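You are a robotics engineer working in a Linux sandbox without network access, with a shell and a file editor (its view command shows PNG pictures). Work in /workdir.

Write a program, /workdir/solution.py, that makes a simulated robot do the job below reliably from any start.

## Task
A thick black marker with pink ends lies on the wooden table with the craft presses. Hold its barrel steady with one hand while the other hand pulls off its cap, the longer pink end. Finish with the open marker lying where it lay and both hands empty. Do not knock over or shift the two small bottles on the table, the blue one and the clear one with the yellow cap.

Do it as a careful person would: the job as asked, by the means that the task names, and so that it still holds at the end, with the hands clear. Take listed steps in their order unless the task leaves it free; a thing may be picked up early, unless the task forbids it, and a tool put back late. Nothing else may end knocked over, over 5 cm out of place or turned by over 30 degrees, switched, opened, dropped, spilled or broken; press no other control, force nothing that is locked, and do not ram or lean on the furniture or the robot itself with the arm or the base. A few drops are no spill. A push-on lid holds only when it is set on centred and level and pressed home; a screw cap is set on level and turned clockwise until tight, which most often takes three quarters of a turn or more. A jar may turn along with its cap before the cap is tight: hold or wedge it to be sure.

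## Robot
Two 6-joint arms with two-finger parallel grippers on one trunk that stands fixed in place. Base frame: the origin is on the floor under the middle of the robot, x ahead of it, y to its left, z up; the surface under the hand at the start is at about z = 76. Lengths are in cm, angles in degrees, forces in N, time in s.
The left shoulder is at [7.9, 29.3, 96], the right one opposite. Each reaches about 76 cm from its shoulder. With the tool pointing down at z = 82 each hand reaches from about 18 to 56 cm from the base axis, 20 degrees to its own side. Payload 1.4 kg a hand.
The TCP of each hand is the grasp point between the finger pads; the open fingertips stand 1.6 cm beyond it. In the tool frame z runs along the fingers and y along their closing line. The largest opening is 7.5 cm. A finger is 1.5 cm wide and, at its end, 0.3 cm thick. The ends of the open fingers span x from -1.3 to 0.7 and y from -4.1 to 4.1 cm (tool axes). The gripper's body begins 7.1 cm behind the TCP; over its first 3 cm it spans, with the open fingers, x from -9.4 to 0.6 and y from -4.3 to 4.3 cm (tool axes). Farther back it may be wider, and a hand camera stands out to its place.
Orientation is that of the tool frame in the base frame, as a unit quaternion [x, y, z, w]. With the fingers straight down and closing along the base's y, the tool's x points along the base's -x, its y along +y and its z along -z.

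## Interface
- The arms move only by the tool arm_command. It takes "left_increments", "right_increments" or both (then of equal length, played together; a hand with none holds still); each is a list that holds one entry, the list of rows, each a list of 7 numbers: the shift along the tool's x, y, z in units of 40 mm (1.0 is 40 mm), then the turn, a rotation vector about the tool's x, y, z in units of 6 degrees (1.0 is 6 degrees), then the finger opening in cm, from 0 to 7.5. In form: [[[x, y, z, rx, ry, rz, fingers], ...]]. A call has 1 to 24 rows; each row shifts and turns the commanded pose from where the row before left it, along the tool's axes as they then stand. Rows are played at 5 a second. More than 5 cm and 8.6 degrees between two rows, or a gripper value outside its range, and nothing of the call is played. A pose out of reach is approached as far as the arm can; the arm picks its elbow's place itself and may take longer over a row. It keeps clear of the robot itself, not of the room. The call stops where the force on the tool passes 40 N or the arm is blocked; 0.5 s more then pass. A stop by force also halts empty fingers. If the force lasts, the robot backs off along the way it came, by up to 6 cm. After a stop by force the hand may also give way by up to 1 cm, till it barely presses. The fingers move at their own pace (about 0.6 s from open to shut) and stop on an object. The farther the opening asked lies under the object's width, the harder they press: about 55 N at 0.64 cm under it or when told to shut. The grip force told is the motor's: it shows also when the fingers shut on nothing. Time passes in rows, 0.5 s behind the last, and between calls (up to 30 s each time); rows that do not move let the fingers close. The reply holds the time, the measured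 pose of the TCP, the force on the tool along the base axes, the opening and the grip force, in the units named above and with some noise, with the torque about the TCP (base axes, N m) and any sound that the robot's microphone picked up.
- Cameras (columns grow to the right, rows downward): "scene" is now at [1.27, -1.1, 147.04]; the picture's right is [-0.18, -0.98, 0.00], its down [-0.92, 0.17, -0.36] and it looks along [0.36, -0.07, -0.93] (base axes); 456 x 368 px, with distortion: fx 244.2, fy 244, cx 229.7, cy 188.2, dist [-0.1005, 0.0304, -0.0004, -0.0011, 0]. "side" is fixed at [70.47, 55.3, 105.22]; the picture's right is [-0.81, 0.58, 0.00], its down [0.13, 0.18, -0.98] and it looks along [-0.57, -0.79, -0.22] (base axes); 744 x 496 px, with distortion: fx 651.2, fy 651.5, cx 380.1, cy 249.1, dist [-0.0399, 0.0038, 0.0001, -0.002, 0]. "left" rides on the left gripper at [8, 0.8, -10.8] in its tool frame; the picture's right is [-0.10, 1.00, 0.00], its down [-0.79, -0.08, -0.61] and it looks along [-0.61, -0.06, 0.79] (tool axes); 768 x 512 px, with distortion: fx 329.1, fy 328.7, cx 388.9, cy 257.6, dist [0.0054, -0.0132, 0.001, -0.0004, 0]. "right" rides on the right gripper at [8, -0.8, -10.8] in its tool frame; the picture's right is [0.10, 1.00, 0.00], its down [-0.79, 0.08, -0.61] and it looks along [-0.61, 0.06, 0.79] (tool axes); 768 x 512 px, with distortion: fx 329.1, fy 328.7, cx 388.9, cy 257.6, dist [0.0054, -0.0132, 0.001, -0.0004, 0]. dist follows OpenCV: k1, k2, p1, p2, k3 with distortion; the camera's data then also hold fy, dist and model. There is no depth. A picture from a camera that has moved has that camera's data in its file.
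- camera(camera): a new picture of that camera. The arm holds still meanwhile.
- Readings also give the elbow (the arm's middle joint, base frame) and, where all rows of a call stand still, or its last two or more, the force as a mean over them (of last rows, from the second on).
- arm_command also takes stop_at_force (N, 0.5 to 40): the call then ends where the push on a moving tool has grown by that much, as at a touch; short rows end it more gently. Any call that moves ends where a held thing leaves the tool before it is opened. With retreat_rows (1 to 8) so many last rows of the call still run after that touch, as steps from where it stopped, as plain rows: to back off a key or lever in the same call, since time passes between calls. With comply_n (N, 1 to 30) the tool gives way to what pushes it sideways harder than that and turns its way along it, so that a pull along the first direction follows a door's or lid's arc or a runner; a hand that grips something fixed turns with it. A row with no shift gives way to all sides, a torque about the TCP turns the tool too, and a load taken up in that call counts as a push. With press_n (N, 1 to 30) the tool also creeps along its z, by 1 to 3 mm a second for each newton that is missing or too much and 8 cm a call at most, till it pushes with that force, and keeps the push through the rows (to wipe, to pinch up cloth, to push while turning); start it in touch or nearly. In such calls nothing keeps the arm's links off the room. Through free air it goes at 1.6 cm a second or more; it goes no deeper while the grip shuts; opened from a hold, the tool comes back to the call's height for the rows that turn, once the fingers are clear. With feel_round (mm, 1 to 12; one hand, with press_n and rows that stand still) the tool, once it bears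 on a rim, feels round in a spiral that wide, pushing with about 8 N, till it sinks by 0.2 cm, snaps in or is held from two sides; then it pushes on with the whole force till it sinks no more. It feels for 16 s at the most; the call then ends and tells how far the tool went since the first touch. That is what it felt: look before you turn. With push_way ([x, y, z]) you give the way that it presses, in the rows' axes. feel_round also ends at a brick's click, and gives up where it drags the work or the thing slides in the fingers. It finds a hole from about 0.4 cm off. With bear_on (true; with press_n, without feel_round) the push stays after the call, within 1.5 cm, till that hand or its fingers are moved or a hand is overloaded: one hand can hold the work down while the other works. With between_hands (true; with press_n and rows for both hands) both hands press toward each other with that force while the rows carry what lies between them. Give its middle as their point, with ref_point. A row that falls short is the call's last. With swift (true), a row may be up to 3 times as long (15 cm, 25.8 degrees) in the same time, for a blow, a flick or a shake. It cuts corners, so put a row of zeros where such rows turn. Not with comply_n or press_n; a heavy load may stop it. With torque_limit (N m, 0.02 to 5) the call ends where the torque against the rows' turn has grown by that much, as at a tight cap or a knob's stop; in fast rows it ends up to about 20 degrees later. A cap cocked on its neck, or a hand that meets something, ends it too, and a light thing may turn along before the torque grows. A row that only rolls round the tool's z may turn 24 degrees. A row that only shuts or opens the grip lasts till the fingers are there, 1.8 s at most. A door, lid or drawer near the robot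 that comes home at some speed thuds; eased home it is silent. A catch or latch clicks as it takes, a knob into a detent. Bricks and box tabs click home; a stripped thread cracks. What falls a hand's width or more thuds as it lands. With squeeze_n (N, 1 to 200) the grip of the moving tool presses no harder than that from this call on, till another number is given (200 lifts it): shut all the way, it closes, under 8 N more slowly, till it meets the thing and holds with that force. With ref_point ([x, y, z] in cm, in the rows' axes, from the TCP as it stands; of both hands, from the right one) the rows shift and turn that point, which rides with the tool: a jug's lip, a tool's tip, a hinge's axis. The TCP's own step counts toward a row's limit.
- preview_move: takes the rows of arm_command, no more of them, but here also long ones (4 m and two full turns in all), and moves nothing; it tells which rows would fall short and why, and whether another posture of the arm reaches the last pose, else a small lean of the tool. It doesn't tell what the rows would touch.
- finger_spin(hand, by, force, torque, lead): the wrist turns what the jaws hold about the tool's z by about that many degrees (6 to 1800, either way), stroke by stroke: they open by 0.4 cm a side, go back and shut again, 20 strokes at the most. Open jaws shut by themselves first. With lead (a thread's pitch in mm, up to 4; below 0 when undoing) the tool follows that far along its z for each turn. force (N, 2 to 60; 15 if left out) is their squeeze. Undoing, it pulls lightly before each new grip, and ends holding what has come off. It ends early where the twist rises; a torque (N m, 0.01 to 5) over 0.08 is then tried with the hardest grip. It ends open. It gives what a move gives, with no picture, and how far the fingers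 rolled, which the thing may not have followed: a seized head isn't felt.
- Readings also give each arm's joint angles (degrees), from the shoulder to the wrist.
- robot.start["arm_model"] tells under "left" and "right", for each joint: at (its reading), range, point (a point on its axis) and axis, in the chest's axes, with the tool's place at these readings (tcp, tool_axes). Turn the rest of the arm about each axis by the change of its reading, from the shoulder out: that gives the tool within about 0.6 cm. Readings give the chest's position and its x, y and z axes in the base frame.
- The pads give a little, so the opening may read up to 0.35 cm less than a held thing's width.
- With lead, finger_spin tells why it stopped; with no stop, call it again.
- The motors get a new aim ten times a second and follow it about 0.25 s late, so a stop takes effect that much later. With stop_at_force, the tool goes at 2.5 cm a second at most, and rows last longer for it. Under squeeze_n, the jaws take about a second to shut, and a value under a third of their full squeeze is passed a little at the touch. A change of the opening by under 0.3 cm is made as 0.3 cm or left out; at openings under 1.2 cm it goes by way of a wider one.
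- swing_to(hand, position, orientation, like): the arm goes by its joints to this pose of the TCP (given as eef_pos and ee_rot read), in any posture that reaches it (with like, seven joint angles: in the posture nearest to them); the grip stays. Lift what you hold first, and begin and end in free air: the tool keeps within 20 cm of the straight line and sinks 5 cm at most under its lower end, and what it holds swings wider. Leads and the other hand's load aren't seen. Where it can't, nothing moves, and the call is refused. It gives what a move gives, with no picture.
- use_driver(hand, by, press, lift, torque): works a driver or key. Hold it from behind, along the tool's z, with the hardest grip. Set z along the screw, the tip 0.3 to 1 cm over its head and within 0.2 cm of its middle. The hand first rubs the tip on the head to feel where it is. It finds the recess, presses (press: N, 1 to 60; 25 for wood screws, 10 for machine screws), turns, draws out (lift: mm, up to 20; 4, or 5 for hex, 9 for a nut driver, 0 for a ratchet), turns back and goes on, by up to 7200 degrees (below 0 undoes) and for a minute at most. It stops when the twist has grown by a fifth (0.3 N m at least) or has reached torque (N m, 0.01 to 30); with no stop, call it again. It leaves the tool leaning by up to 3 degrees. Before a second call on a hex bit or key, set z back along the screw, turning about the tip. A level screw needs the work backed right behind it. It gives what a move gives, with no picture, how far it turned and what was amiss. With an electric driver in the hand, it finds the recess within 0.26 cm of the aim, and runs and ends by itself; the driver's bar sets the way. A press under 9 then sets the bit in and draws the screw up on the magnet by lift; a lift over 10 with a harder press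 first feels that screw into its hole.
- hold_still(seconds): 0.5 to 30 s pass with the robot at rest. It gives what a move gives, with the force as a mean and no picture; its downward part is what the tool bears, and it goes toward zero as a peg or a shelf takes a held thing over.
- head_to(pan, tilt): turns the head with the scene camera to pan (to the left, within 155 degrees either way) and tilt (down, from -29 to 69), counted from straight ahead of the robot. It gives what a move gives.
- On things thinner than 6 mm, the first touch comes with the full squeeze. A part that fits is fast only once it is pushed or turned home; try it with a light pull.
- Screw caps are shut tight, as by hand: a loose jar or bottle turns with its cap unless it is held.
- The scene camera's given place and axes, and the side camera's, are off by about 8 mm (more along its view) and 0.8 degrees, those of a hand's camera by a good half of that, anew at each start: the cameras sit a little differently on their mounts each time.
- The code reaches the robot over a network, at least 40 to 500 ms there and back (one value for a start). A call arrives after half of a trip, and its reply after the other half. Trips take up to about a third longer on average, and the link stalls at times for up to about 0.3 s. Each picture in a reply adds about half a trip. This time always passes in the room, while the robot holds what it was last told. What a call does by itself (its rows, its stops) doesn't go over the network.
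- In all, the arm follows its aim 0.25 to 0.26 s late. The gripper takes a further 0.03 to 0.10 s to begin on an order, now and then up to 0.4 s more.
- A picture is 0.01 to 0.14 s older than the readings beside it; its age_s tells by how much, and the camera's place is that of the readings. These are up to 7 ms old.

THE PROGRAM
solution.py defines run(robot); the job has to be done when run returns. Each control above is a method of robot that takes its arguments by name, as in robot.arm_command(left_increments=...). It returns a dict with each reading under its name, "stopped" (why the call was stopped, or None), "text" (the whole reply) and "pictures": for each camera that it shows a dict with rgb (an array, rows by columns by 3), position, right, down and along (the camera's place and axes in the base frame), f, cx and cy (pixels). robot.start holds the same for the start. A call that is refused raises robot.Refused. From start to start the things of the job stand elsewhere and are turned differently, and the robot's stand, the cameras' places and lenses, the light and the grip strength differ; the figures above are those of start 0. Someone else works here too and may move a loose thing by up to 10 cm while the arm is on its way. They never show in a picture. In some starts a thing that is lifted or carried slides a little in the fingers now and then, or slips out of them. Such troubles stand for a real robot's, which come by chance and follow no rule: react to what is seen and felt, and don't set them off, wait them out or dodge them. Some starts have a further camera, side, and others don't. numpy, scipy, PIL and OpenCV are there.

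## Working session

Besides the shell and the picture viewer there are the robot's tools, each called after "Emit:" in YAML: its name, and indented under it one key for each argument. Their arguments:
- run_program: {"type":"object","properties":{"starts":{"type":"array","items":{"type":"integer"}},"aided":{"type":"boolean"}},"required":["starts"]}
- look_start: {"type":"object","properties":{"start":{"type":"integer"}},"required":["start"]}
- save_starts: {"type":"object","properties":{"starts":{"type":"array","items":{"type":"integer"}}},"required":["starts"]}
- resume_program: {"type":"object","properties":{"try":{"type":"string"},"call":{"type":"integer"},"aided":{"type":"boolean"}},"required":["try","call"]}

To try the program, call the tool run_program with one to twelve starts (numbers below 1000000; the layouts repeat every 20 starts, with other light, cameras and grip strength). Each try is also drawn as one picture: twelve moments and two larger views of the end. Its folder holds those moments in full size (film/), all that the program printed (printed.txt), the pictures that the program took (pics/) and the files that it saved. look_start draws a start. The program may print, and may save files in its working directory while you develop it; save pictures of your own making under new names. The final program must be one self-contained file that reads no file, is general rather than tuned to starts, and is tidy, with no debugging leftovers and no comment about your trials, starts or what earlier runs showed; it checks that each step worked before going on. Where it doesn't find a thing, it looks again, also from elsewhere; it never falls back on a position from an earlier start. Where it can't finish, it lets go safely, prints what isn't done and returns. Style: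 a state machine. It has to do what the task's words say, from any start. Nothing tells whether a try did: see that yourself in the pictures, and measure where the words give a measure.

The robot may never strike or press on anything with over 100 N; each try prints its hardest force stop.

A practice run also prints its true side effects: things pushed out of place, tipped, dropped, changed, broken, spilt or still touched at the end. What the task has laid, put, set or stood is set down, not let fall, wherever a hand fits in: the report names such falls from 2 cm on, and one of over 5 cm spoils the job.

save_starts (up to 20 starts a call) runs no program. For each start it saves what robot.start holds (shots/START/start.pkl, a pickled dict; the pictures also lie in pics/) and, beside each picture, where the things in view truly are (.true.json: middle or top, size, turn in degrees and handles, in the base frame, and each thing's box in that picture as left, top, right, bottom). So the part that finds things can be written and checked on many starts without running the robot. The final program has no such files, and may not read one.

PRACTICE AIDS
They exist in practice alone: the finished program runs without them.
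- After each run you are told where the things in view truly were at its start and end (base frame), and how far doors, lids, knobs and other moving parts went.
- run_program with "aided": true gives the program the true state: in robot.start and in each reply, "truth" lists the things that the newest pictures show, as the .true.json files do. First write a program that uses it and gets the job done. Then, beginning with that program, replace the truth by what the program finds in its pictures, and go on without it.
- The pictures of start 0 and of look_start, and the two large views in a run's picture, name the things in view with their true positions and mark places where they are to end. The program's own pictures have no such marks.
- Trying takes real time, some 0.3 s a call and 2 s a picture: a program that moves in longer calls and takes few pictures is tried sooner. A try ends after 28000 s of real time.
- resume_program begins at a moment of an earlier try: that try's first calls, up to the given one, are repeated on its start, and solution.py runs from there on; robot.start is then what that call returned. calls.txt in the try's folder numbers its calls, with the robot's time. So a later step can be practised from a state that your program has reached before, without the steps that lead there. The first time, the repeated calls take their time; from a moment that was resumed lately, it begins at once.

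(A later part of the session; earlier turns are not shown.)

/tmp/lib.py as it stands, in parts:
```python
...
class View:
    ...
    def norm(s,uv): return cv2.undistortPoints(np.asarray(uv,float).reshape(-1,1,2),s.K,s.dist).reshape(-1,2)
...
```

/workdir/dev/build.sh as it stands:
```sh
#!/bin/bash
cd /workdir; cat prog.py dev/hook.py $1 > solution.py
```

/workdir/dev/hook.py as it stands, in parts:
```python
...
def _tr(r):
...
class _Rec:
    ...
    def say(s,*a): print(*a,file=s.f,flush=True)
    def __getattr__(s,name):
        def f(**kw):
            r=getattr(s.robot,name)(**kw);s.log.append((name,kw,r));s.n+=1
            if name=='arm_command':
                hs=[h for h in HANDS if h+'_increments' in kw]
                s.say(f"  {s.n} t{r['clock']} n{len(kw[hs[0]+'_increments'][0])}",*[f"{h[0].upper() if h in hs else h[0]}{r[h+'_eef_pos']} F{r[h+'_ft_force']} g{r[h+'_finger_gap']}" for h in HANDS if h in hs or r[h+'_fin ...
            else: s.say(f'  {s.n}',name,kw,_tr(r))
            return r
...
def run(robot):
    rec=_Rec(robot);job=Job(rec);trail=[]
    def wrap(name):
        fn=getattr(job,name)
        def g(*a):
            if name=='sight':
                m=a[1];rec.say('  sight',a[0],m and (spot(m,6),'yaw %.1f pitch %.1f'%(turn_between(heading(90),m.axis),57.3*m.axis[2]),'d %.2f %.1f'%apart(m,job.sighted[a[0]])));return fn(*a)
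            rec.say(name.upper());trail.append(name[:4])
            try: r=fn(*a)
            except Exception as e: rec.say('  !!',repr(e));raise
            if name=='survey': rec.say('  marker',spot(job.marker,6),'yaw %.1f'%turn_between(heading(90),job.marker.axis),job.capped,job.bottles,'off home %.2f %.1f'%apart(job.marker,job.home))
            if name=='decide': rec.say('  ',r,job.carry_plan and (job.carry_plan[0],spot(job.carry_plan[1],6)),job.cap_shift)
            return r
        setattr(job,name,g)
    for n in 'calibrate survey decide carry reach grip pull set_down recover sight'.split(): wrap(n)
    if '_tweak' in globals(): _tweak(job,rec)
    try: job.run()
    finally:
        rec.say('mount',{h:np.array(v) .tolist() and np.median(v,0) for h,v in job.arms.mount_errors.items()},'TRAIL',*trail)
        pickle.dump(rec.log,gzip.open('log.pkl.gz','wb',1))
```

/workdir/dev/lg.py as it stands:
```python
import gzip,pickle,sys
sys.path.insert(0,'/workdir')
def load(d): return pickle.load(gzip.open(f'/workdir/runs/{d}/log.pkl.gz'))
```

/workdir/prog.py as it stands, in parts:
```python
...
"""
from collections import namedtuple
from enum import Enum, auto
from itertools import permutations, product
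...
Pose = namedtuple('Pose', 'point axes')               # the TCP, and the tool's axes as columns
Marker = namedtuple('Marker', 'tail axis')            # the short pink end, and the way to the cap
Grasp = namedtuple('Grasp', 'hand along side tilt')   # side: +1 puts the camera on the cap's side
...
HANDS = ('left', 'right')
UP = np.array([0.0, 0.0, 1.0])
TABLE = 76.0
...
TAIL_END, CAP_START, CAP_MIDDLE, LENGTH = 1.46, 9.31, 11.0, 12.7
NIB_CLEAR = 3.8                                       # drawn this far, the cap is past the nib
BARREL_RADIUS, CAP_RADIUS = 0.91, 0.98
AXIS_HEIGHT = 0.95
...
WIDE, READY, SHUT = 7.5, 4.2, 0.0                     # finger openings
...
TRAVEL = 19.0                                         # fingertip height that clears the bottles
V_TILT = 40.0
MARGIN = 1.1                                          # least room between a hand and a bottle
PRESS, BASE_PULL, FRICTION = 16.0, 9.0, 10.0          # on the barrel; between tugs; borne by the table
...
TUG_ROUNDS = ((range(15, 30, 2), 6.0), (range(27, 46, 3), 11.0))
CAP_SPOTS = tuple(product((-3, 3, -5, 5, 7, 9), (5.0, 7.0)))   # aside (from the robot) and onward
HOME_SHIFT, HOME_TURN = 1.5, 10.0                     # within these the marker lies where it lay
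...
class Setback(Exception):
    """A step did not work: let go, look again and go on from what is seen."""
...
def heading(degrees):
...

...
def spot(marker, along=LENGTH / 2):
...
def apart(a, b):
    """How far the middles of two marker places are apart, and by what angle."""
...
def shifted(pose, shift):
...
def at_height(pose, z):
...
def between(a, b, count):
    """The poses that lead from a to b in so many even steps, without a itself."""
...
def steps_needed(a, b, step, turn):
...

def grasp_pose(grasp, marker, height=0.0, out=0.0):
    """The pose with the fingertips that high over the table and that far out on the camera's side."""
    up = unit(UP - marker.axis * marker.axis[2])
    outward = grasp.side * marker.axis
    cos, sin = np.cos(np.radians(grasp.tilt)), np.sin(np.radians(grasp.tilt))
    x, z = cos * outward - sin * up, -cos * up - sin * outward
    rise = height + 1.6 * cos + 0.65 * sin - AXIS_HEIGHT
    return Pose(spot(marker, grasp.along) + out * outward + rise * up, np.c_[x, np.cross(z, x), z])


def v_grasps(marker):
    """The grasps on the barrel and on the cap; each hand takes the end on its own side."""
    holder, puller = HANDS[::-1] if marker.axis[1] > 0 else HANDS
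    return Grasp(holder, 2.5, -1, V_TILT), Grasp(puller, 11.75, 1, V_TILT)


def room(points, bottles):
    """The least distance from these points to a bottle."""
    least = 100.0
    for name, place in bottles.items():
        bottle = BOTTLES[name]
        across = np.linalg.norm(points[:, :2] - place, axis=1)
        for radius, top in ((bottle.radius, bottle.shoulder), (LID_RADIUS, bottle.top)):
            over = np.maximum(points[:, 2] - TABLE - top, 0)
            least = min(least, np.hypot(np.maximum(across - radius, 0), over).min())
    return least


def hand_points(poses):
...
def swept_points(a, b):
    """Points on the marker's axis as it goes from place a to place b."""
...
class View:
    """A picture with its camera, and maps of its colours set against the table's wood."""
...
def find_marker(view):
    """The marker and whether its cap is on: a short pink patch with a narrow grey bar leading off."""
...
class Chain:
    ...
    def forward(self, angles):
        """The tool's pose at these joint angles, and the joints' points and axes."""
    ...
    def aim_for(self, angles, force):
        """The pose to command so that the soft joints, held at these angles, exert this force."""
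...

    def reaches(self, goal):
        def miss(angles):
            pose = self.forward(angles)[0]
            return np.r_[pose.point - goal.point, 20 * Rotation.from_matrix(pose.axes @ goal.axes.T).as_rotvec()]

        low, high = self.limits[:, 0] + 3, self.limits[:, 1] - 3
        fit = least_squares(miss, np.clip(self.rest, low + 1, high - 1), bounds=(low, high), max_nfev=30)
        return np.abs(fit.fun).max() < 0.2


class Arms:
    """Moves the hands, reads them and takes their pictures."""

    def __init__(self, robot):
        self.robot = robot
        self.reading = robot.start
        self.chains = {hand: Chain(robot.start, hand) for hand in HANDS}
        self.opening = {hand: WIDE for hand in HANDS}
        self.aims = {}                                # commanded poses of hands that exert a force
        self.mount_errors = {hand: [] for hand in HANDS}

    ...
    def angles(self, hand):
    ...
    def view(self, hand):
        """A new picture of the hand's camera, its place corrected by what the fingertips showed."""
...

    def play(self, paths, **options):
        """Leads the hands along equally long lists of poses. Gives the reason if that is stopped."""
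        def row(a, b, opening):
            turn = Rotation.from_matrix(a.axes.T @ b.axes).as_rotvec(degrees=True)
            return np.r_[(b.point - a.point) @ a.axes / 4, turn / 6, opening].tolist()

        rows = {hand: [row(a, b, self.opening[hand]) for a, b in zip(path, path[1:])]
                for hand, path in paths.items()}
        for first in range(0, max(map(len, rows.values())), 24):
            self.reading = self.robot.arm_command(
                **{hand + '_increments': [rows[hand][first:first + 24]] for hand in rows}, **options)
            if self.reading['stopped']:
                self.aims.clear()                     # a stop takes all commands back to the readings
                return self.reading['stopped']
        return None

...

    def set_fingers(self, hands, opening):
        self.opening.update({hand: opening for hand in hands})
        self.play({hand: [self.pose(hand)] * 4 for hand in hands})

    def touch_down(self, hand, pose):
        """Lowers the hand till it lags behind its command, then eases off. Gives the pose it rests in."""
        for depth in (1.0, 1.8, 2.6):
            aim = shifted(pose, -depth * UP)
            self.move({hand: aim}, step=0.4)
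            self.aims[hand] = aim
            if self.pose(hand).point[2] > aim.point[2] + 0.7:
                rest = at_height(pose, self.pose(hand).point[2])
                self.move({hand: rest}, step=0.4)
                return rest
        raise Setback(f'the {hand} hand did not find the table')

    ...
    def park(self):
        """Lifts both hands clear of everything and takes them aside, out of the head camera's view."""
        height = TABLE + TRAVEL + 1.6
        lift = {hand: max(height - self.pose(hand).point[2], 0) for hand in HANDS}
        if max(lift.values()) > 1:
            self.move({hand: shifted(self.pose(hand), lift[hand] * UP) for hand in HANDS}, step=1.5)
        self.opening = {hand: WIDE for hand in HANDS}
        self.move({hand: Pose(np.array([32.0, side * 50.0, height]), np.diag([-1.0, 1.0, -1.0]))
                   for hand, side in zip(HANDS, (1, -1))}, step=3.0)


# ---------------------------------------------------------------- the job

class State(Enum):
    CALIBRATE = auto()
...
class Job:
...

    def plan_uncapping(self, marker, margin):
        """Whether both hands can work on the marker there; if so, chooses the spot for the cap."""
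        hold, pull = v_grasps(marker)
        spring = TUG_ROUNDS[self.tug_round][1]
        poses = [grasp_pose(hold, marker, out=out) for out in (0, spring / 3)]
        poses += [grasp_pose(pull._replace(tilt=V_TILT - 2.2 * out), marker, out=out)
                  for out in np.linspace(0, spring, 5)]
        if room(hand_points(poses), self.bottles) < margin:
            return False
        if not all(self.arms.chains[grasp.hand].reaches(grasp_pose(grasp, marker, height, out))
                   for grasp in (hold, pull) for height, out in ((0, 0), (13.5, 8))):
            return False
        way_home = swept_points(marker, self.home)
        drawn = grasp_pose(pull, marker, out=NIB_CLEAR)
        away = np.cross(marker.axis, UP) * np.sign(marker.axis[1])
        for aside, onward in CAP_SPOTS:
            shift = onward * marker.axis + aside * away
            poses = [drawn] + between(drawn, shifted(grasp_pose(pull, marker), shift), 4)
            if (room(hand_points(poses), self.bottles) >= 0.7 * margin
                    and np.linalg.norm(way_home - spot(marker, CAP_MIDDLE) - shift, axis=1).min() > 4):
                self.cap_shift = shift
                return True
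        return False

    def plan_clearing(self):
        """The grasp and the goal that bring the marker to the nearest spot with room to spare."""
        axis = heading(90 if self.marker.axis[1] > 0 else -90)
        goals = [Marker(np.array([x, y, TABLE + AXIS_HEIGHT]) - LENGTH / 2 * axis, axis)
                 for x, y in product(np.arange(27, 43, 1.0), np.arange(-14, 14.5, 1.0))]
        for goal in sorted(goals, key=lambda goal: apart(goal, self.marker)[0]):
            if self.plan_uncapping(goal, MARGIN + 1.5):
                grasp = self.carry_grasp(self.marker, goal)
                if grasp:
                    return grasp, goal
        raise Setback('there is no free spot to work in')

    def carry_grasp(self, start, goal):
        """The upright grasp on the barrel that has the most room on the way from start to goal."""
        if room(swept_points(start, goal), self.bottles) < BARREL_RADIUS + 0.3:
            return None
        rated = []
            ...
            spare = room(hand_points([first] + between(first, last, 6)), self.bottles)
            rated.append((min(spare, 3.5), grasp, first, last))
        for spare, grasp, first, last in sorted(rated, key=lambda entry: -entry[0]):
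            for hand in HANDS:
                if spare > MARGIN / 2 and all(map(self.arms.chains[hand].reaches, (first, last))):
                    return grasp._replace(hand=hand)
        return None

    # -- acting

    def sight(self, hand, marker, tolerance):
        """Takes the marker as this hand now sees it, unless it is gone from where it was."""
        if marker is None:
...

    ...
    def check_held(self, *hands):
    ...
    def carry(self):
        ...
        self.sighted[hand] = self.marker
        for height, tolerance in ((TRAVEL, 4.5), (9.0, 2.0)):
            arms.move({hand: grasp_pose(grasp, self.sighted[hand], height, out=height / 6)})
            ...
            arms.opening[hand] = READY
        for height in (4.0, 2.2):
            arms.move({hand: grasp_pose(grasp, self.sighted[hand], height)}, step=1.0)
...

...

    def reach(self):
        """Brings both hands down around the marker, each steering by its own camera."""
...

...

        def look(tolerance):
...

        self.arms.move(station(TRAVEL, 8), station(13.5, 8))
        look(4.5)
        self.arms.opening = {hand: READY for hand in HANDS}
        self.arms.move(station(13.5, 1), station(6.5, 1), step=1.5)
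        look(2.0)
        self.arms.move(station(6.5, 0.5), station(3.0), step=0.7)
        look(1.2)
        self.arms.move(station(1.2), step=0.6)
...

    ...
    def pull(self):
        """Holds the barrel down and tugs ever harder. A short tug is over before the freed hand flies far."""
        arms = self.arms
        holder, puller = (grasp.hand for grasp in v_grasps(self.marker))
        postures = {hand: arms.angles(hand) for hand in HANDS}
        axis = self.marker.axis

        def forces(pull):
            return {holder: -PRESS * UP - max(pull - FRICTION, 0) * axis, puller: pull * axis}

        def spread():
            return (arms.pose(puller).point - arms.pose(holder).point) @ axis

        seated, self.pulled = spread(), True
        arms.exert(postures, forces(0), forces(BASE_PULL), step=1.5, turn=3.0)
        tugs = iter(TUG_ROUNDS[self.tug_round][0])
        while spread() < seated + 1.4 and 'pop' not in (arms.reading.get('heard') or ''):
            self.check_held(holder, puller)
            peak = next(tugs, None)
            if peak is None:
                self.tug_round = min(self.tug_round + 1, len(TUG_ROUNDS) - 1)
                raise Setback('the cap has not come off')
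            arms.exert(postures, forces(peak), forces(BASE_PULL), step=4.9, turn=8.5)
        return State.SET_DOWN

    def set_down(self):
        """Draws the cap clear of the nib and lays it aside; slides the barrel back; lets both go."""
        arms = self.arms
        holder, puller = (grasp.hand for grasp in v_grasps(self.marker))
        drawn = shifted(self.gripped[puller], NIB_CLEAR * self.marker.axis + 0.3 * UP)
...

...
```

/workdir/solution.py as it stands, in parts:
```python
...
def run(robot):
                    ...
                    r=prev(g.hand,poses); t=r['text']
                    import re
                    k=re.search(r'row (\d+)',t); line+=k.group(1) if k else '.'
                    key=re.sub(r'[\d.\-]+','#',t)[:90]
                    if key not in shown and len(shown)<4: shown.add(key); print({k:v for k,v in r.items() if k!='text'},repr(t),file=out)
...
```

```bash
cd /workdir; cp prog.py dev/prog_v3.py; python3 - <<'E'
s=open('prog.py').read()
def sub(old,new,count=1):
    global s
    assert s.count(old)>=1,old
    s=s.replace(old,new)
def block(a,b,new):
    global s
    i=s.index(a); j=s.index(b,i); s=s[:i]+new+s[j:]
sub("from collections import namedtuple\n","import re\nfrom collections import namedtuple\n")
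sub('''def grasp_pose(grasp''','''def rows_along(path, opening):
    """The rows of arm_command that lead from each pose to the next."""
    return [np.r_[(b.point - a.point) @ a.axes / 4,
                  Rotation.from_matrix(a.axes.T @ b.axes).as_rotvec(degrees=True) / 6, opening].tolist()
            for a, b in zip(path, path[1:])]


def grasp_pose(grasp''')
sub('''def v_grasps(marker):''','''def lookout_pose(grasp, marker, height):
    """The pose that high over a steep grasp, from which the hand's camera sees the whole marker."""
    return grasp_pose(grasp, marker, height, out=1.5 + height * np.tan(np.radians(grasp.tilt)))


def v_grasps(marker):''')
sub('''def room(points''','''def tug_force(grasp, marker, pull):
    """What a hand exerts in a tug. The table bears a part of it for the hand on the barrel."""
    if grasp.side > 0:
        return pull * marker.axis
    return -PRESS * UP - max(pull - FRICTION, 0) * marker.axis


def room(points''')
block("    def reaches(self, goal):","class Arms:",'''    def angles_for(self, goal):
        """The joint angles that bring the tool to this pose, or as near as they can."""
        def miss(angles):
            pose = self.forward(angles)[0]
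            turn = Rotation.from_matrix(pose.axes @ goal.axes.T).as_rotvec()
            return np.r_[pose.point - goal.point, 20 * turn]

        low, high = self.limits.T
        return least_squares(miss, np.clip(self.rest, low + 1, high - 1), bounds=(low, high), max_nfev=30).x


''')
block("    def play(self, paths","    def set_fingers(",'''    def reachable(self, hand, poses):
        """How many of these poses, taken in turn from here, the robot says the hand can reach."""
        rows = rows_along([self.aims.get(hand, self.pose(hand))] + poses, self.opening[hand])
        short = self.robot.preview_move(**{hand + '_increments': [rows]}).get(f'{hand} hand would fall short')
        return int(re.search(r'\\d+', short)[0]) - 1 if short else len(poses)

    def manages(self, hand, poses):
        """Whether the hand can go through these poses, rise from the last one and return to its park."""
        poses = poses + [at_height(poses[-1], PARKS[hand].point[2] + 3), PARKS[hand]]
        return self.reachable(hand, poses) == len(poses)

    def play(self, paths, bearing=False):
        """Leads the hands along equally long lists of poses. Gives the reason if they do not get through."""
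        count = max(map(len, paths.values())) - 1
        for first in range(0, count, 24):
            self.reading = self.robot.arm_command(**{
                hand + '_increments': [rows_along(path[first:first + 25], self.opening[hand])]
                for hand, path in paths.items()})
            if self.reading['stopped']:
                self.aims.clear()                     # a stop takes all commands back to the readings
                return self.reading['stopped']
            short = re.search(r'\\w+ hand out of reach.*?row (\\d+).*', self.reading['text'])
            if bearing:
                last = first + int(short[1]) if short else min(first + 24, count)
                self.aims.update({hand: path[last] for hand, path in paths.items()})
            if short:
                return short[0]
        return None

    def move(self, *stations, step=2.5, turn=6.0, bearing=False):
        """Takes hands straight from station to station; a station gives a pose for each of them.

        A free hand starts from where it is read. One that is left bearing on something stays behind
        its command, so that its next move starts from that command.
        """
        paths = {hand: [self.aims.pop(hand, self.pose(hand))] for hand in stations[0]}
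        for station in stations:
            count = max(steps_needed(paths[hand][-1], station[hand], step, turn) for hand in paths)
            for hand, path in paths.items():
                path += between(path[-1], station[hand], count)
        trouble = self.play(paths, bearing)
        if trouble:
            raise Setback(f'a move ended early: {trouble}')

''')
sub('''            self.move({hand: aim}, step=0.4)
            self.aims[hand] = aim
''','''            self.move({hand: aim}, step=0.4, bearing=True)
''')
block("        height = TABLE + TRAVEL + 1.6\n","\n\n# ---------------------------------------------------------------- the job",'''        lifts = {hand: max(PARKS[hand].point[2] - self.pose(hand).point[2], 0) for hand in HANDS}
        if max(lifts.values()) > 1:
            self.move({hand: shifted(self.pose(hand), lifts[hand] * UP) for hand in HANDS}, step=1.5)
        self.opening = {hand: WIDE for hand in HANDS}
        self.move(PARKS, step=3.0)
''')
sub("V_TILT = 40.0\n",'''PARKS = {hand: Pose(np.array([32.0, y, TABLE + TRAVEL + 1.6]), np.diag([-1.0, 1.0, -1.0]))
         for hand, y in zip(HANDS, (50.0, -50.0))}
V_TILT = 40.0
''')
sub("self.aims = {}                                # commanded poses of hands that exert a force","self.aims = {}                                # commanded poses of hands that bear on something")
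block("    def plan_uncapping(","    # -- acting",'''    def plan_uncapping(self, marker, margin):
        """Whether both hands can work on the marker there; if so, chooses the spot for the cap."""
        hold, pull = v_grasps(marker)
        peaks, spring = TUG_ROUNDS[self.tug_round]
        poses = [grasp_pose(hold, marker, out=out) for out in (0, spring / 3)]
        poses += [grasp_pose(pull._replace(tilt=V_TILT - 2.2 * out), marker, out=out)
                  for out in np.linspace(0, spring, 5)]
        if room(hand_points(poses), self.bottles) < margin:
            return False
        self.cap_shift = self.choose_cap_shift(marker, pull, 0.7 * margin)
        if self.cap_shift is None:
            return False
        for grasp, shift in ((hold, 0.0), (pull, self.cap_shift)):
            chain, pose = self.arms.chains[grasp.hand], grasp_pose(grasp, marker)
            tug = chain.aim_for(chain.angles_for(pose), tug_force(grasp, marker, np.median(peaks)))
            way = [grasp_pose(grasp, marker, TRAVEL + 2, 8), grasp_pose(grasp, marker, 15, 1), pose, tug,
                   shifted(pose, shift)]
            if not self.arms.manages(grasp.hand, way):
                return False
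        return True

    def choose_cap_shift(self, marker, pull, margin):
        """Where to lay the cap: clear of the bottles, and of the marker's way back to its place."""
        way_home = swept_points(marker, self.home)
        drawn = grasp_pose(pull, marker, out=NIB_CLEAR)
        away = np.cross(marker.axis, UP) * np.sign(marker.axis[1])
        for aside, onward in CAP_SPOTS:
            shift = onward * marker.axis + aside * away
            poses = [drawn] + between(drawn, shifted(grasp_pose(pull, marker), shift), 4)
            if (room(hand_points(poses), self.bottles) >= margin
                    and np.linalg.norm(way_home - spot(marker, CAP_MIDDLE) - shift, axis=1).min() > 4):
                return shift
        return None

    def plan_clearing(self):
        """The grasp and the goal that bring the marker to the nearest spot with room to spare."""
        axis = heading(90 if self.marker.axis[1] > 0 else -90)
        goals = [Marker(np.array([x, y, TABLE + AXIS_HEIGHT]) - LENGTH / 2 * axis, axis)
                 for x, y in product(np.arange(27, 45, 1.0), np.arange(-14, 14.5, 1.0))]
        goals.sort(key=lambda goal: apart(goal, self.marker)[0])
        for spare, goal in product((1.5, 0.7), goals):
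            if self.plan_uncapping(goal, MARGIN + spare):
                grasp = self.carry_grasp(self.marker, goal)
                if grasp:
                    return grasp, goal
        raise Setback('there is no free spot to work in')

    def carry_grasp(self, start, goal):
        """The steep grasp on the barrel that has the most room on the way from start to goal."""
        if room(swept_points(start, goal), self.bottles) < BARREL_RADIUS + 0.3:
            return None
        options = []
        for tilt, along, side in product((15.0, 0.0), (5.0, 3.5, 6.5, 2.0, 8.0), (-1, 1)):
            grasp = Grasp(None, along, side, tilt)
            first = grasp_pose(grasp, start)
            way = [lookout_pose(grasp, start, 9), first] + between(first, grasp_pose(grasp, goal), 6)
            options.append((min(room(hand_points(way), self.bottles), 3.5), grasp, way))
        for spare, grasp, way in sorted(options, key=lambda option: -option[0]):
            if spare < MARGIN / 2:
                break
            for hand in HANDS if grasp.side * start.axis[1] > 0 else HANDS[::-1]:
                if self.arms.manages(hand, [lookout_pose(grasp, start, TRAVEL + 3)] + way):
                    return grasp._replace(hand=hand)
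        return None

''')
sub('''    def sight(self, hand''','''    def check_unmoved(self):
        """Whether the marker has been moved since the survey, as far as the head can see it."""
        sighting = find_marker(View(self.robot.camera(camera='scene')['pictures']['scene']))
        if sighting:
            shift, turn = apart(sighting[0], self.marker)
            if shift > HOME_SHIFT or HOME_TURN < turn < 180 - HOME_TURN:
                raise Setback('the marker has been moved')

    def sight(self, hand''')
block("        for height, tolerance in ((TRAVEL, 4.5)","        for height in (4.0, 2.2):",'''        for height, tolerance in ((TRAVEL, 7.0), (9.0, 2.5)):
            arms.move({hand: lookout_pose(grasp, self.sighted[hand], height)})
            self.check_unmoved()
            sighting = find_marker(arms.view(hand))
            self.sight(hand, sighting and sighting[0], tolerance)
            arms.opening[hand] = READY
''')
sub('''        look(4.5)
''','''        self.check_unmoved()
        look(7.0)
''')
sub("look(2.0)","look(2.5)"); sub("look(1.2)","look(1.5)")
block("        arms = self.arms\n        holder, puller = (grasp.hand for grasp in v_grasps(self.marker))\n        postures","    def set_down(",'''        arms = self.arms
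        grasps = v_grasps(self.marker)
        holder, puller = (grasp.hand for grasp in grasps)
        pulls = [0, BASE_PULL, *TUG_ROUNDS[self.tug_round][0]]
        stations = [{} for _ in pulls]
        for grasp in grasps:                          # each hand goes as far as its arm may
            aims = [arms.chains[grasp.hand].aim_for(arms.angles(grasp.hand), tug_force(grasp, self.marker, pull))
                    for pull in pulls]
            last = max(arms.reachable(grasp.hand, aims) - 1, 0)
            for index, station in enumerate(stations):
                station[grasp.hand] = aims[min(index, last)]
        slack, taut, *tugs = stations

        def spread():
            return (arms.pose(puller).point - arms.pose(holder).point) @ self.marker.axis

        seated, self.pulled = spread(), True
        arms.move(slack, taut, step=1.5, turn=3.0, bearing=True)
        while spread() < seated + 1.4 and 'pop' not in arms.reading.get('heard', ''):
            self.check_held(holder, puller)
            if not tugs:
                self.tug_round = min(self.tug_round + 1, len(TUG_ROUNDS) - 1)
                raise Setback('the cap has not come off')
            arms.move(tugs.pop(0), taut, step=4.9, turn=8.5, bearing=True)
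        return State.SET_DOWN

''')
open('prog.py','w').write(s)
h=open('dev/hook.py').read()
h=h.replace("(r['stopped'] or '')[:70]","(r['stopped'] or '')[:70],*['SHORT '+k[:5]+r[k][:60] for k in r if 'out of reach' in k]")
h=h.replace("            else: s.say(f'  {s.n}',name,kw,_tr(r))","            elif name=='preview_move': s.say(f'  {s.n} preview',list(kw)[0][:5],len(list(kw.values())[0][0]),*[r[k][:70] for k in r if 'fall short' in k])\n            else: s.say(f'  {s.n}',name,kw,_tr(r))")
h=h.replace("    if '_tweak' in","""    fm=find_marker
    def fm2(v):
        r=fm(v)
        if sys._getframe(1).f_code.co_name=='check_unmoved': rec.say('  head',r and '%.2f %.1f'%apart(r[0],job.marker))
        return r
    globals()['find_marker']=fm2
    if '_tweak' in""")
open('dev/hook.py','w').write(h)
E
python3 -m pyflakes prog.py 2>/dev/null; python3 -c "import prog"; dev/build.sh
```

```text
(no output)
```

Emit:
run_program:
  starts: [81,72,84]
  aided: true

```text
start 81: the program ran to its end; ended at 135 s after 99 calls; force stops 0; side effects: none; picture: runs/015_start81/film.png
truly, at the start (base frame, cm): art marker middle [33.0, 1.1, 77.0], turned 180.0 degrees; ink refill bottle middle [36.2, -21.5, 82.4], turned 93.0 degrees; sample bottle middle [39.0, 20.0, 80.1], turned 180.0 degrees; lid middle [36.2, -21.5, 88.3], turned 93.0 degrees; lid middle [39.0, 20.0, 83.8], turned 180.0 degrees; marker cap middle [33.0, 6.2, 77.0], turned 180.0 degrees; carded strawberry bag middle [55.0, -19.5, 76.2], turned -91.0 degrees; cat postcard middle [55.0, -5.0, 76.0], turned 179.0 degrees; carded bear bag middle [55.0, -32.0, 76.2], turned -92.0 degrees; mushroom postcard middle [55.0, 7.5, 76.0], turned -180.0 degrees; gift tag middle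 [52.0, 21.0, 76.0], turned -94.0 degrees; stamp card middle [52.0, 33.0, 76.0], turned -89.0 degrees; heart badge middle [50.5, -46.5, 76.3], turned 161.0 degrees; gift tag middle [63.0, 21.0, 76.0], turned -85.0 degrees; fish badge middle [59.0, -46.5, 76.3], turned 155.0 degrees
truly, at the end (base frame, cm): art marker middle [33.0, 1.1, 76.9], turned -179.0 degrees; ink refill bottle middle [36.2, -21.5, 82.4], turned 93.0 degrees; sample bottle middle [39.0, 20.0, 80.1], turned 180.0 degrees; red ink pad middle [51.0, 48.0, 76.7], turned -90.0 degrees; heart badge middle [50.5, -46.5, 76.3], turned 161.0 degrees; mushroom badge middle [50.5, -55.0, 76.3], turned 151.0 degrees; lid middle [36.2, -21.5, 88.3], turned 93.0 degrees; lid middle [39.0, 20.0, 83.8], turned 180.0 degrees; finished work tray middle [35.0, -77.0, 77.7], turned -90.0 degrees; stamp card middle [52.0, 33.0, 76.0], turned -89.0 degrees; fish badge middle [59.0, -46.5, 76.3], turned 155.0 degrees; cat badge middle [59.0, -55.0, 76.3], turned -166.0 degrees; pencil middle [58.0, 59.0, 76.3], turned 178.0 degrees; thank you stamp middle [62.0, 48.0, 79.7], turned -90.0 degrees; pencil middle [58.0, 62.6, 76.3], turned -178.0 degrees; carded bear bag middle [55.0, -32.0, 76.2], turned -92.0 degrees
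Done: the cap is off and the open marker lies where it lay.

start 72: the program ran to its end; ended at 127 s after 97 calls; force stops 0; side effects: none; picture: runs/015_start72/film.png
truly, at the start (base frame, cm): art marker middle [33.0, 6.1, 77.0], turned 180.0 degrees; ink refill bottle middle [36.7, -19.1, 82.4], turned 137.0 degrees; sample bottle middle [39.0, 25.0, 80.1], turned 180.0 degrees; lid middle [39.0, 25.0, 83.8], turned 180.0 degrees; lid middle [36.7, -19.1, 88.3], turned 137.0 degrees; marker cap middle [33.0, 11.2, 77.0], turned 180.0 degrees; gift tag middle [52.0, 26.0, 76.0], turned -94.0 degrees; mushroom postcard middle [55.0, 12.5, 76.0], turned -180.0 degrees; stamp card middle [52.0, 38.0, 76.0], turned -89.0 degrees; cat postcard middle [55.0, 0.0, 76.0], turned 179.0 degrees; carded strawberry bag middle [55.0, -14.5, 76.2], turned -91.0 degrees; gift tag middle [63.0, 26.0, 76.0], turned -85.0 degrees; stamp card middle [63.0, 38.0, 76.0], turned -93.0 degrees; carded bear bag middle [55.0, -27.0, 76.2], turned -92.0 degrees; red ink pad middle [51.0, 53.0, 76.7], turned -90.0 degrees
truly, at the end (base frame, cm): art marker middle [33.1, 6.2, 76.9], turned 179.0 degrees; ink refill bottle middle [36.7, -19.1, 82.4], turned 137.0 degrees; sample bottle middle [39.0, 25.0, 80.1], turned 180.0 degrees; mushroom badge middle [50.5, -50.0, 76.3], turned 151.0 degrees; red ink pad middle [51.0, 53.0, 76.7], turned -90.0 degrees; heart badge middle [50.5, -41.5, 76.3], turned 161.0 degrees; lid middle [39.0, 25.0, 83.8], turned 180.0 degrees; finished work tray middle [35.0, -72.0, 77.7], turned -90.0 degrees; stamp card middle [52.0, 38.0, 76.0], turned -89.0 degrees; lid middle [36.7, -19.1, 88.3], turned 137.0 degrees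; cat badge middle [59.0, -50.0, 76.3], turned -166.0 degrees; fish badge middle [59.0, -41.5, 76.3], turned 155.0 degrees; thank you stamp middle [62.0, 53.0, 79.7], turned -90.0 degrees; plain kraft notebook middle [57.0, -67.0, 76.6], turned -88.0 degrees; pencil middle [58.0, 64.0, 76.3], turned 178.0 degrees; gift tag middle [52.0, 26.0, 76.0], turned -94.0 degrees
Done: the cap is off and the open marker lies where it lay.

start 84: the program ran to its end; ended at 64 s after 51 calls; force stops 0; side effects: none; picture: runs/015_start84/film.png
truly, at the start (base frame, cm): art marker middle [33.0, 1.1, 77.0], turned 180.0 degrees; ink refill bottle middle [33.3, -25.0, 82.4], turned 117.0 degrees; sample bottle middle [39.0, 20.0, 80.1], turned 180.0 degrees; lid middle [33.3, -25.0, 88.3], turned 117.0 degrees; lid middle [39.0, 20.0, 83.8], turned 180.0 degrees; marker cap middle [33.0, 6.2, 77.0], turned 180.0 degrees; carded strawberry bag middle [55.0, -19.5, 76.2], turned -91.0 degrees; cat postcard middle [55.0, -5.0, 76.0], turned 179.0 degrees; carded bear bag middle [55.0, -32.0, 76.2], turned -92.0 degrees; gift tag middle [52.0, 21.0, 76.0], turned -94.0 degrees; mushroom postcard middle [55.0, 7.5, 76.0], turned -180.0 degrees; stamp card middle [52.0, 33.0, 76.0], turned -89.0 degrees; gift tag middle [63.0, 21.0, 76.0], turned -85.0 degrees; heart badge middle [50.5, -46.5, 76.3], turned 161.0 degrees; fish badge middle [59.0, -46.5, 76.3], turned 155.0 degrees; stamp card middle [63.0, 33.0, 76.0], turned -93.0 degrees
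truly, at the end (base frame, cm): art marker middle [32.9, 1.5, 76.9], turned -180.0 degrees; ink refill bottle middle [33.3, -25.0, 82.4], turned 117.0 degrees; sample bottle middle [39.0, 20.0, 80.1], turned 180.0 degrees; lid middle [33.3, -25.0, 88.3], turned 117.0 degrees; red ink pad middle [51.0, 48.0, 76.7], turned -90.0 degrees; heart badge middle [50.5, -46.5, 76.3], turned 161.0 degrees; mushroom badge middle [50.5, -55.0, 76.3], turned 151.0 degrees; lid middle [39.0, 20.0, 83.8], turned 180.0 degrees; stamp card middle [52.0, 33.0, 76.0], turned -89.0 degrees; fish badge middle [59.0, -46.5, 76.3], turned 155.0 degrees; cloud sticker pack middle [31.0, 76.6, 76.9], turned -90.0 degrees; cat badge middle [59.0, -55.0, 76.3], turned -166.0 degrees; pencil middle [58.0, 59.0, 76.3], turned 178.0 degrees; carded bear bag middle [55.0, -32.0, 76.2], turned -92.0 degrees; finished work tray middle [35.0, -77.0, 77.7], turned -90.0 degrees; thank you stamp middle [62.0, 48.0, 79.7], turned -90.0 degrees
Done: the cap is off and the open marker lies where it lay.
```

```bash
cd /workdir; for d in runs/015*; do echo $d; grep -c preview $d/dev.txt; grep "head \|SHORT\|!!\|State\.\|TRAIL\|preview.*row\|  marker" $d/dev.txt | cut -c1-150 | head -24; done; python3 dev/summ.py '015*'
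```

```text
runs/015_start72
10
  marker [34.32  8.67 76.95] yaw -0.2 True {'yellow': array([40.6, 28. ]), 'blue': array([ 37.4, -16.8])} off home 0.00 0.0
   State.CARRY (Grasp(hand='right', along=5.0, side=-1, tilt=15.0), array([31.  ,  9.65, 76.95])) [-3.  5.  0.]
  head 0.03 0.1
  head 0.03 0.1
  marker [30.99  9.25 76.95] yaw -0.4 True {'yellow': array([40.6, 28. ]), 'blue': array([ 37.4, -16.8])} off home 3.37 0.2
   State.REACH (Grasp(hand='right', along=5.0, side=-1, tilt=15.0), array([31.  ,  9.65, 76.95])) [-2.97  5.02  0.  ]
  head 0.04 0.3
  marker [31.34  9.3  76.95] yaw 0.0 False {'yellow': array([40.6, 28. ]), 'blue': array([ 37.6, -17. ])} off home 3.05 0.2
  74 preview right 11 row 10 (row 10: joint 4 at its end (1 is at the shoulder); short by 1.
  75 preview left_ 11 row 1, 2, 3, 4, 5, 6, 7, 8, 9, 10, 11 (row 1: joint 4 at its end (1 is
   State.CARRY (Grasp(hand='left', along=5.0, side=1, tilt=15.0), array([34.32,  8.67, 76.95])) [-2.97  5.02  0.  ]
  head 0.07 0.0
  head 0.02 0.0
  marker [34.31  8.78 76.95] yaw -1.0 False {'yellow': array([40.6, 28. ]), 'blue': array([ 37.6, -17. ])} off home 0.11 0.8
   State.END (Grasp(hand='left', along=5.0, side=1, tilt=15.0), array([34.32,  8.67, 76.95])) [-2.97  5.02  0.  ]
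mount {'left': array([-0.06, -0.03,  0.3 ]), 'right': array([-0.92, -0.16,  0.2 ])} TRAIL cali surv deci carr surv deci reac grip pull set_ surv deci 
runs/015_start81
8
  marker [34.82  0.75 76.95] yaw 0.2 True {'blue': array([ 37.6, -21.6]), 'yellow': array([40.4, 19.4])} off home 0.00 0.0
   State.CARRY (Grasp(hand='right', along=5.0, side=-1, tilt=15.0), array([30.  ,  1.65, 76.95])) [-3.  5.  0.]
  head 0.01 0.2
  head 0.00 0.2
  marker [29.93  1.59 76.95] yaw -0.6 True {'blue': array([ 37.6, -21.6]), 'yellow': array([40.4, 19.4])} off home 4.95 0.8
   State.REACH (Grasp(hand='right', along=5.0, side=-1, tilt=15.0), array([30.  ,  1.65, 76.95])) [-2.95  5.03  0.  ]
  head 0.04 0.4
  marker [29.92  1.41 76.95] yaw -1.0 False {'blue': array([ 37.6, -21.6]), 'yellow': array([40.4, 19.4])} off home 4.93 1.2
   State.CARRY (Grasp(hand='right', along=5.0, side=-1, tilt=15.0), array([34.82,  0.75, 76.95])) [-2.95  5.03  0.  ]
  head 0.04 0.0
  head 0.07 1.0
  marker [34.96  0.77 76.95] yaw 0.0 False {'blue': array([ 37.6, -21.6]), 'yellow': array([40.4, 19.4])} off home 0.14 0.2
   State.END (Grasp(hand='right', along=5.0, side=-1, tilt=15.0), array([34.82,  0.75, 76.95])) [-2.95  5.03  0.  ]
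mount {'left': array([-0.51,  0.37,  0.2 ]), 'right': array([-0.22,  0.21,  0.04])} TRAIL cali surv deci carr surv deci reac grip pull set_ surv deci 
runs/015_start84
4
  marker [34.27  0.71 76.95] yaw -0.2 True {'blue': array([ 34.2, -25.4]), 'yellow': array([40.4, 19.8])} off home 0.00 0.0
   State.REACH None [-2.98  5.01  0.  ]
  head 0.05 0.1
  marker [34.2   1.1  76.95] yaw 0.0 False {'blue': array([ 34.2, -25.4]), 'yellow': array([40.4, 19.8])} off home 0.40 0.2
   State.END None [-2.98  5.01  0.  ]
mount {'left': array([-0.21,  0.04,  0.35]), 'right': array([-0.12, -0.27,  0.29])} TRAIL cali surv deci reac grip pull set_ surv deci
015_start72 tugs 7 spread before 0.6 after 1.7 pop gaps 1.96 1.94 1.81 drift 0.2 capout [0.1 1.2 0.1] drawn [0.  3.5 0.2] end [-2.8  4.8  0. ] -180.0 rel z 77.1 77.0
015_start81 tugs 9 spread before 0.6 after 2.5 pop gaps 1.93 1.91 1.76 drift 0.6 capout [0.3 2.1 0.1] drawn [0.1 3.5 0.2] end [-3.4  4.8  0. ] -180.0 rel z 77.1 76.9
015_start84 tugs 7 spread before 0.6 after 3.0 pop gaps 2.0 2.0 1.82 drift 0.5 capout [0.4 2.8 0. ] drawn [0.  3.8 0.1] end [-3.2  4.6 -0.1] -180.0 rel z 77.1 77.1
```

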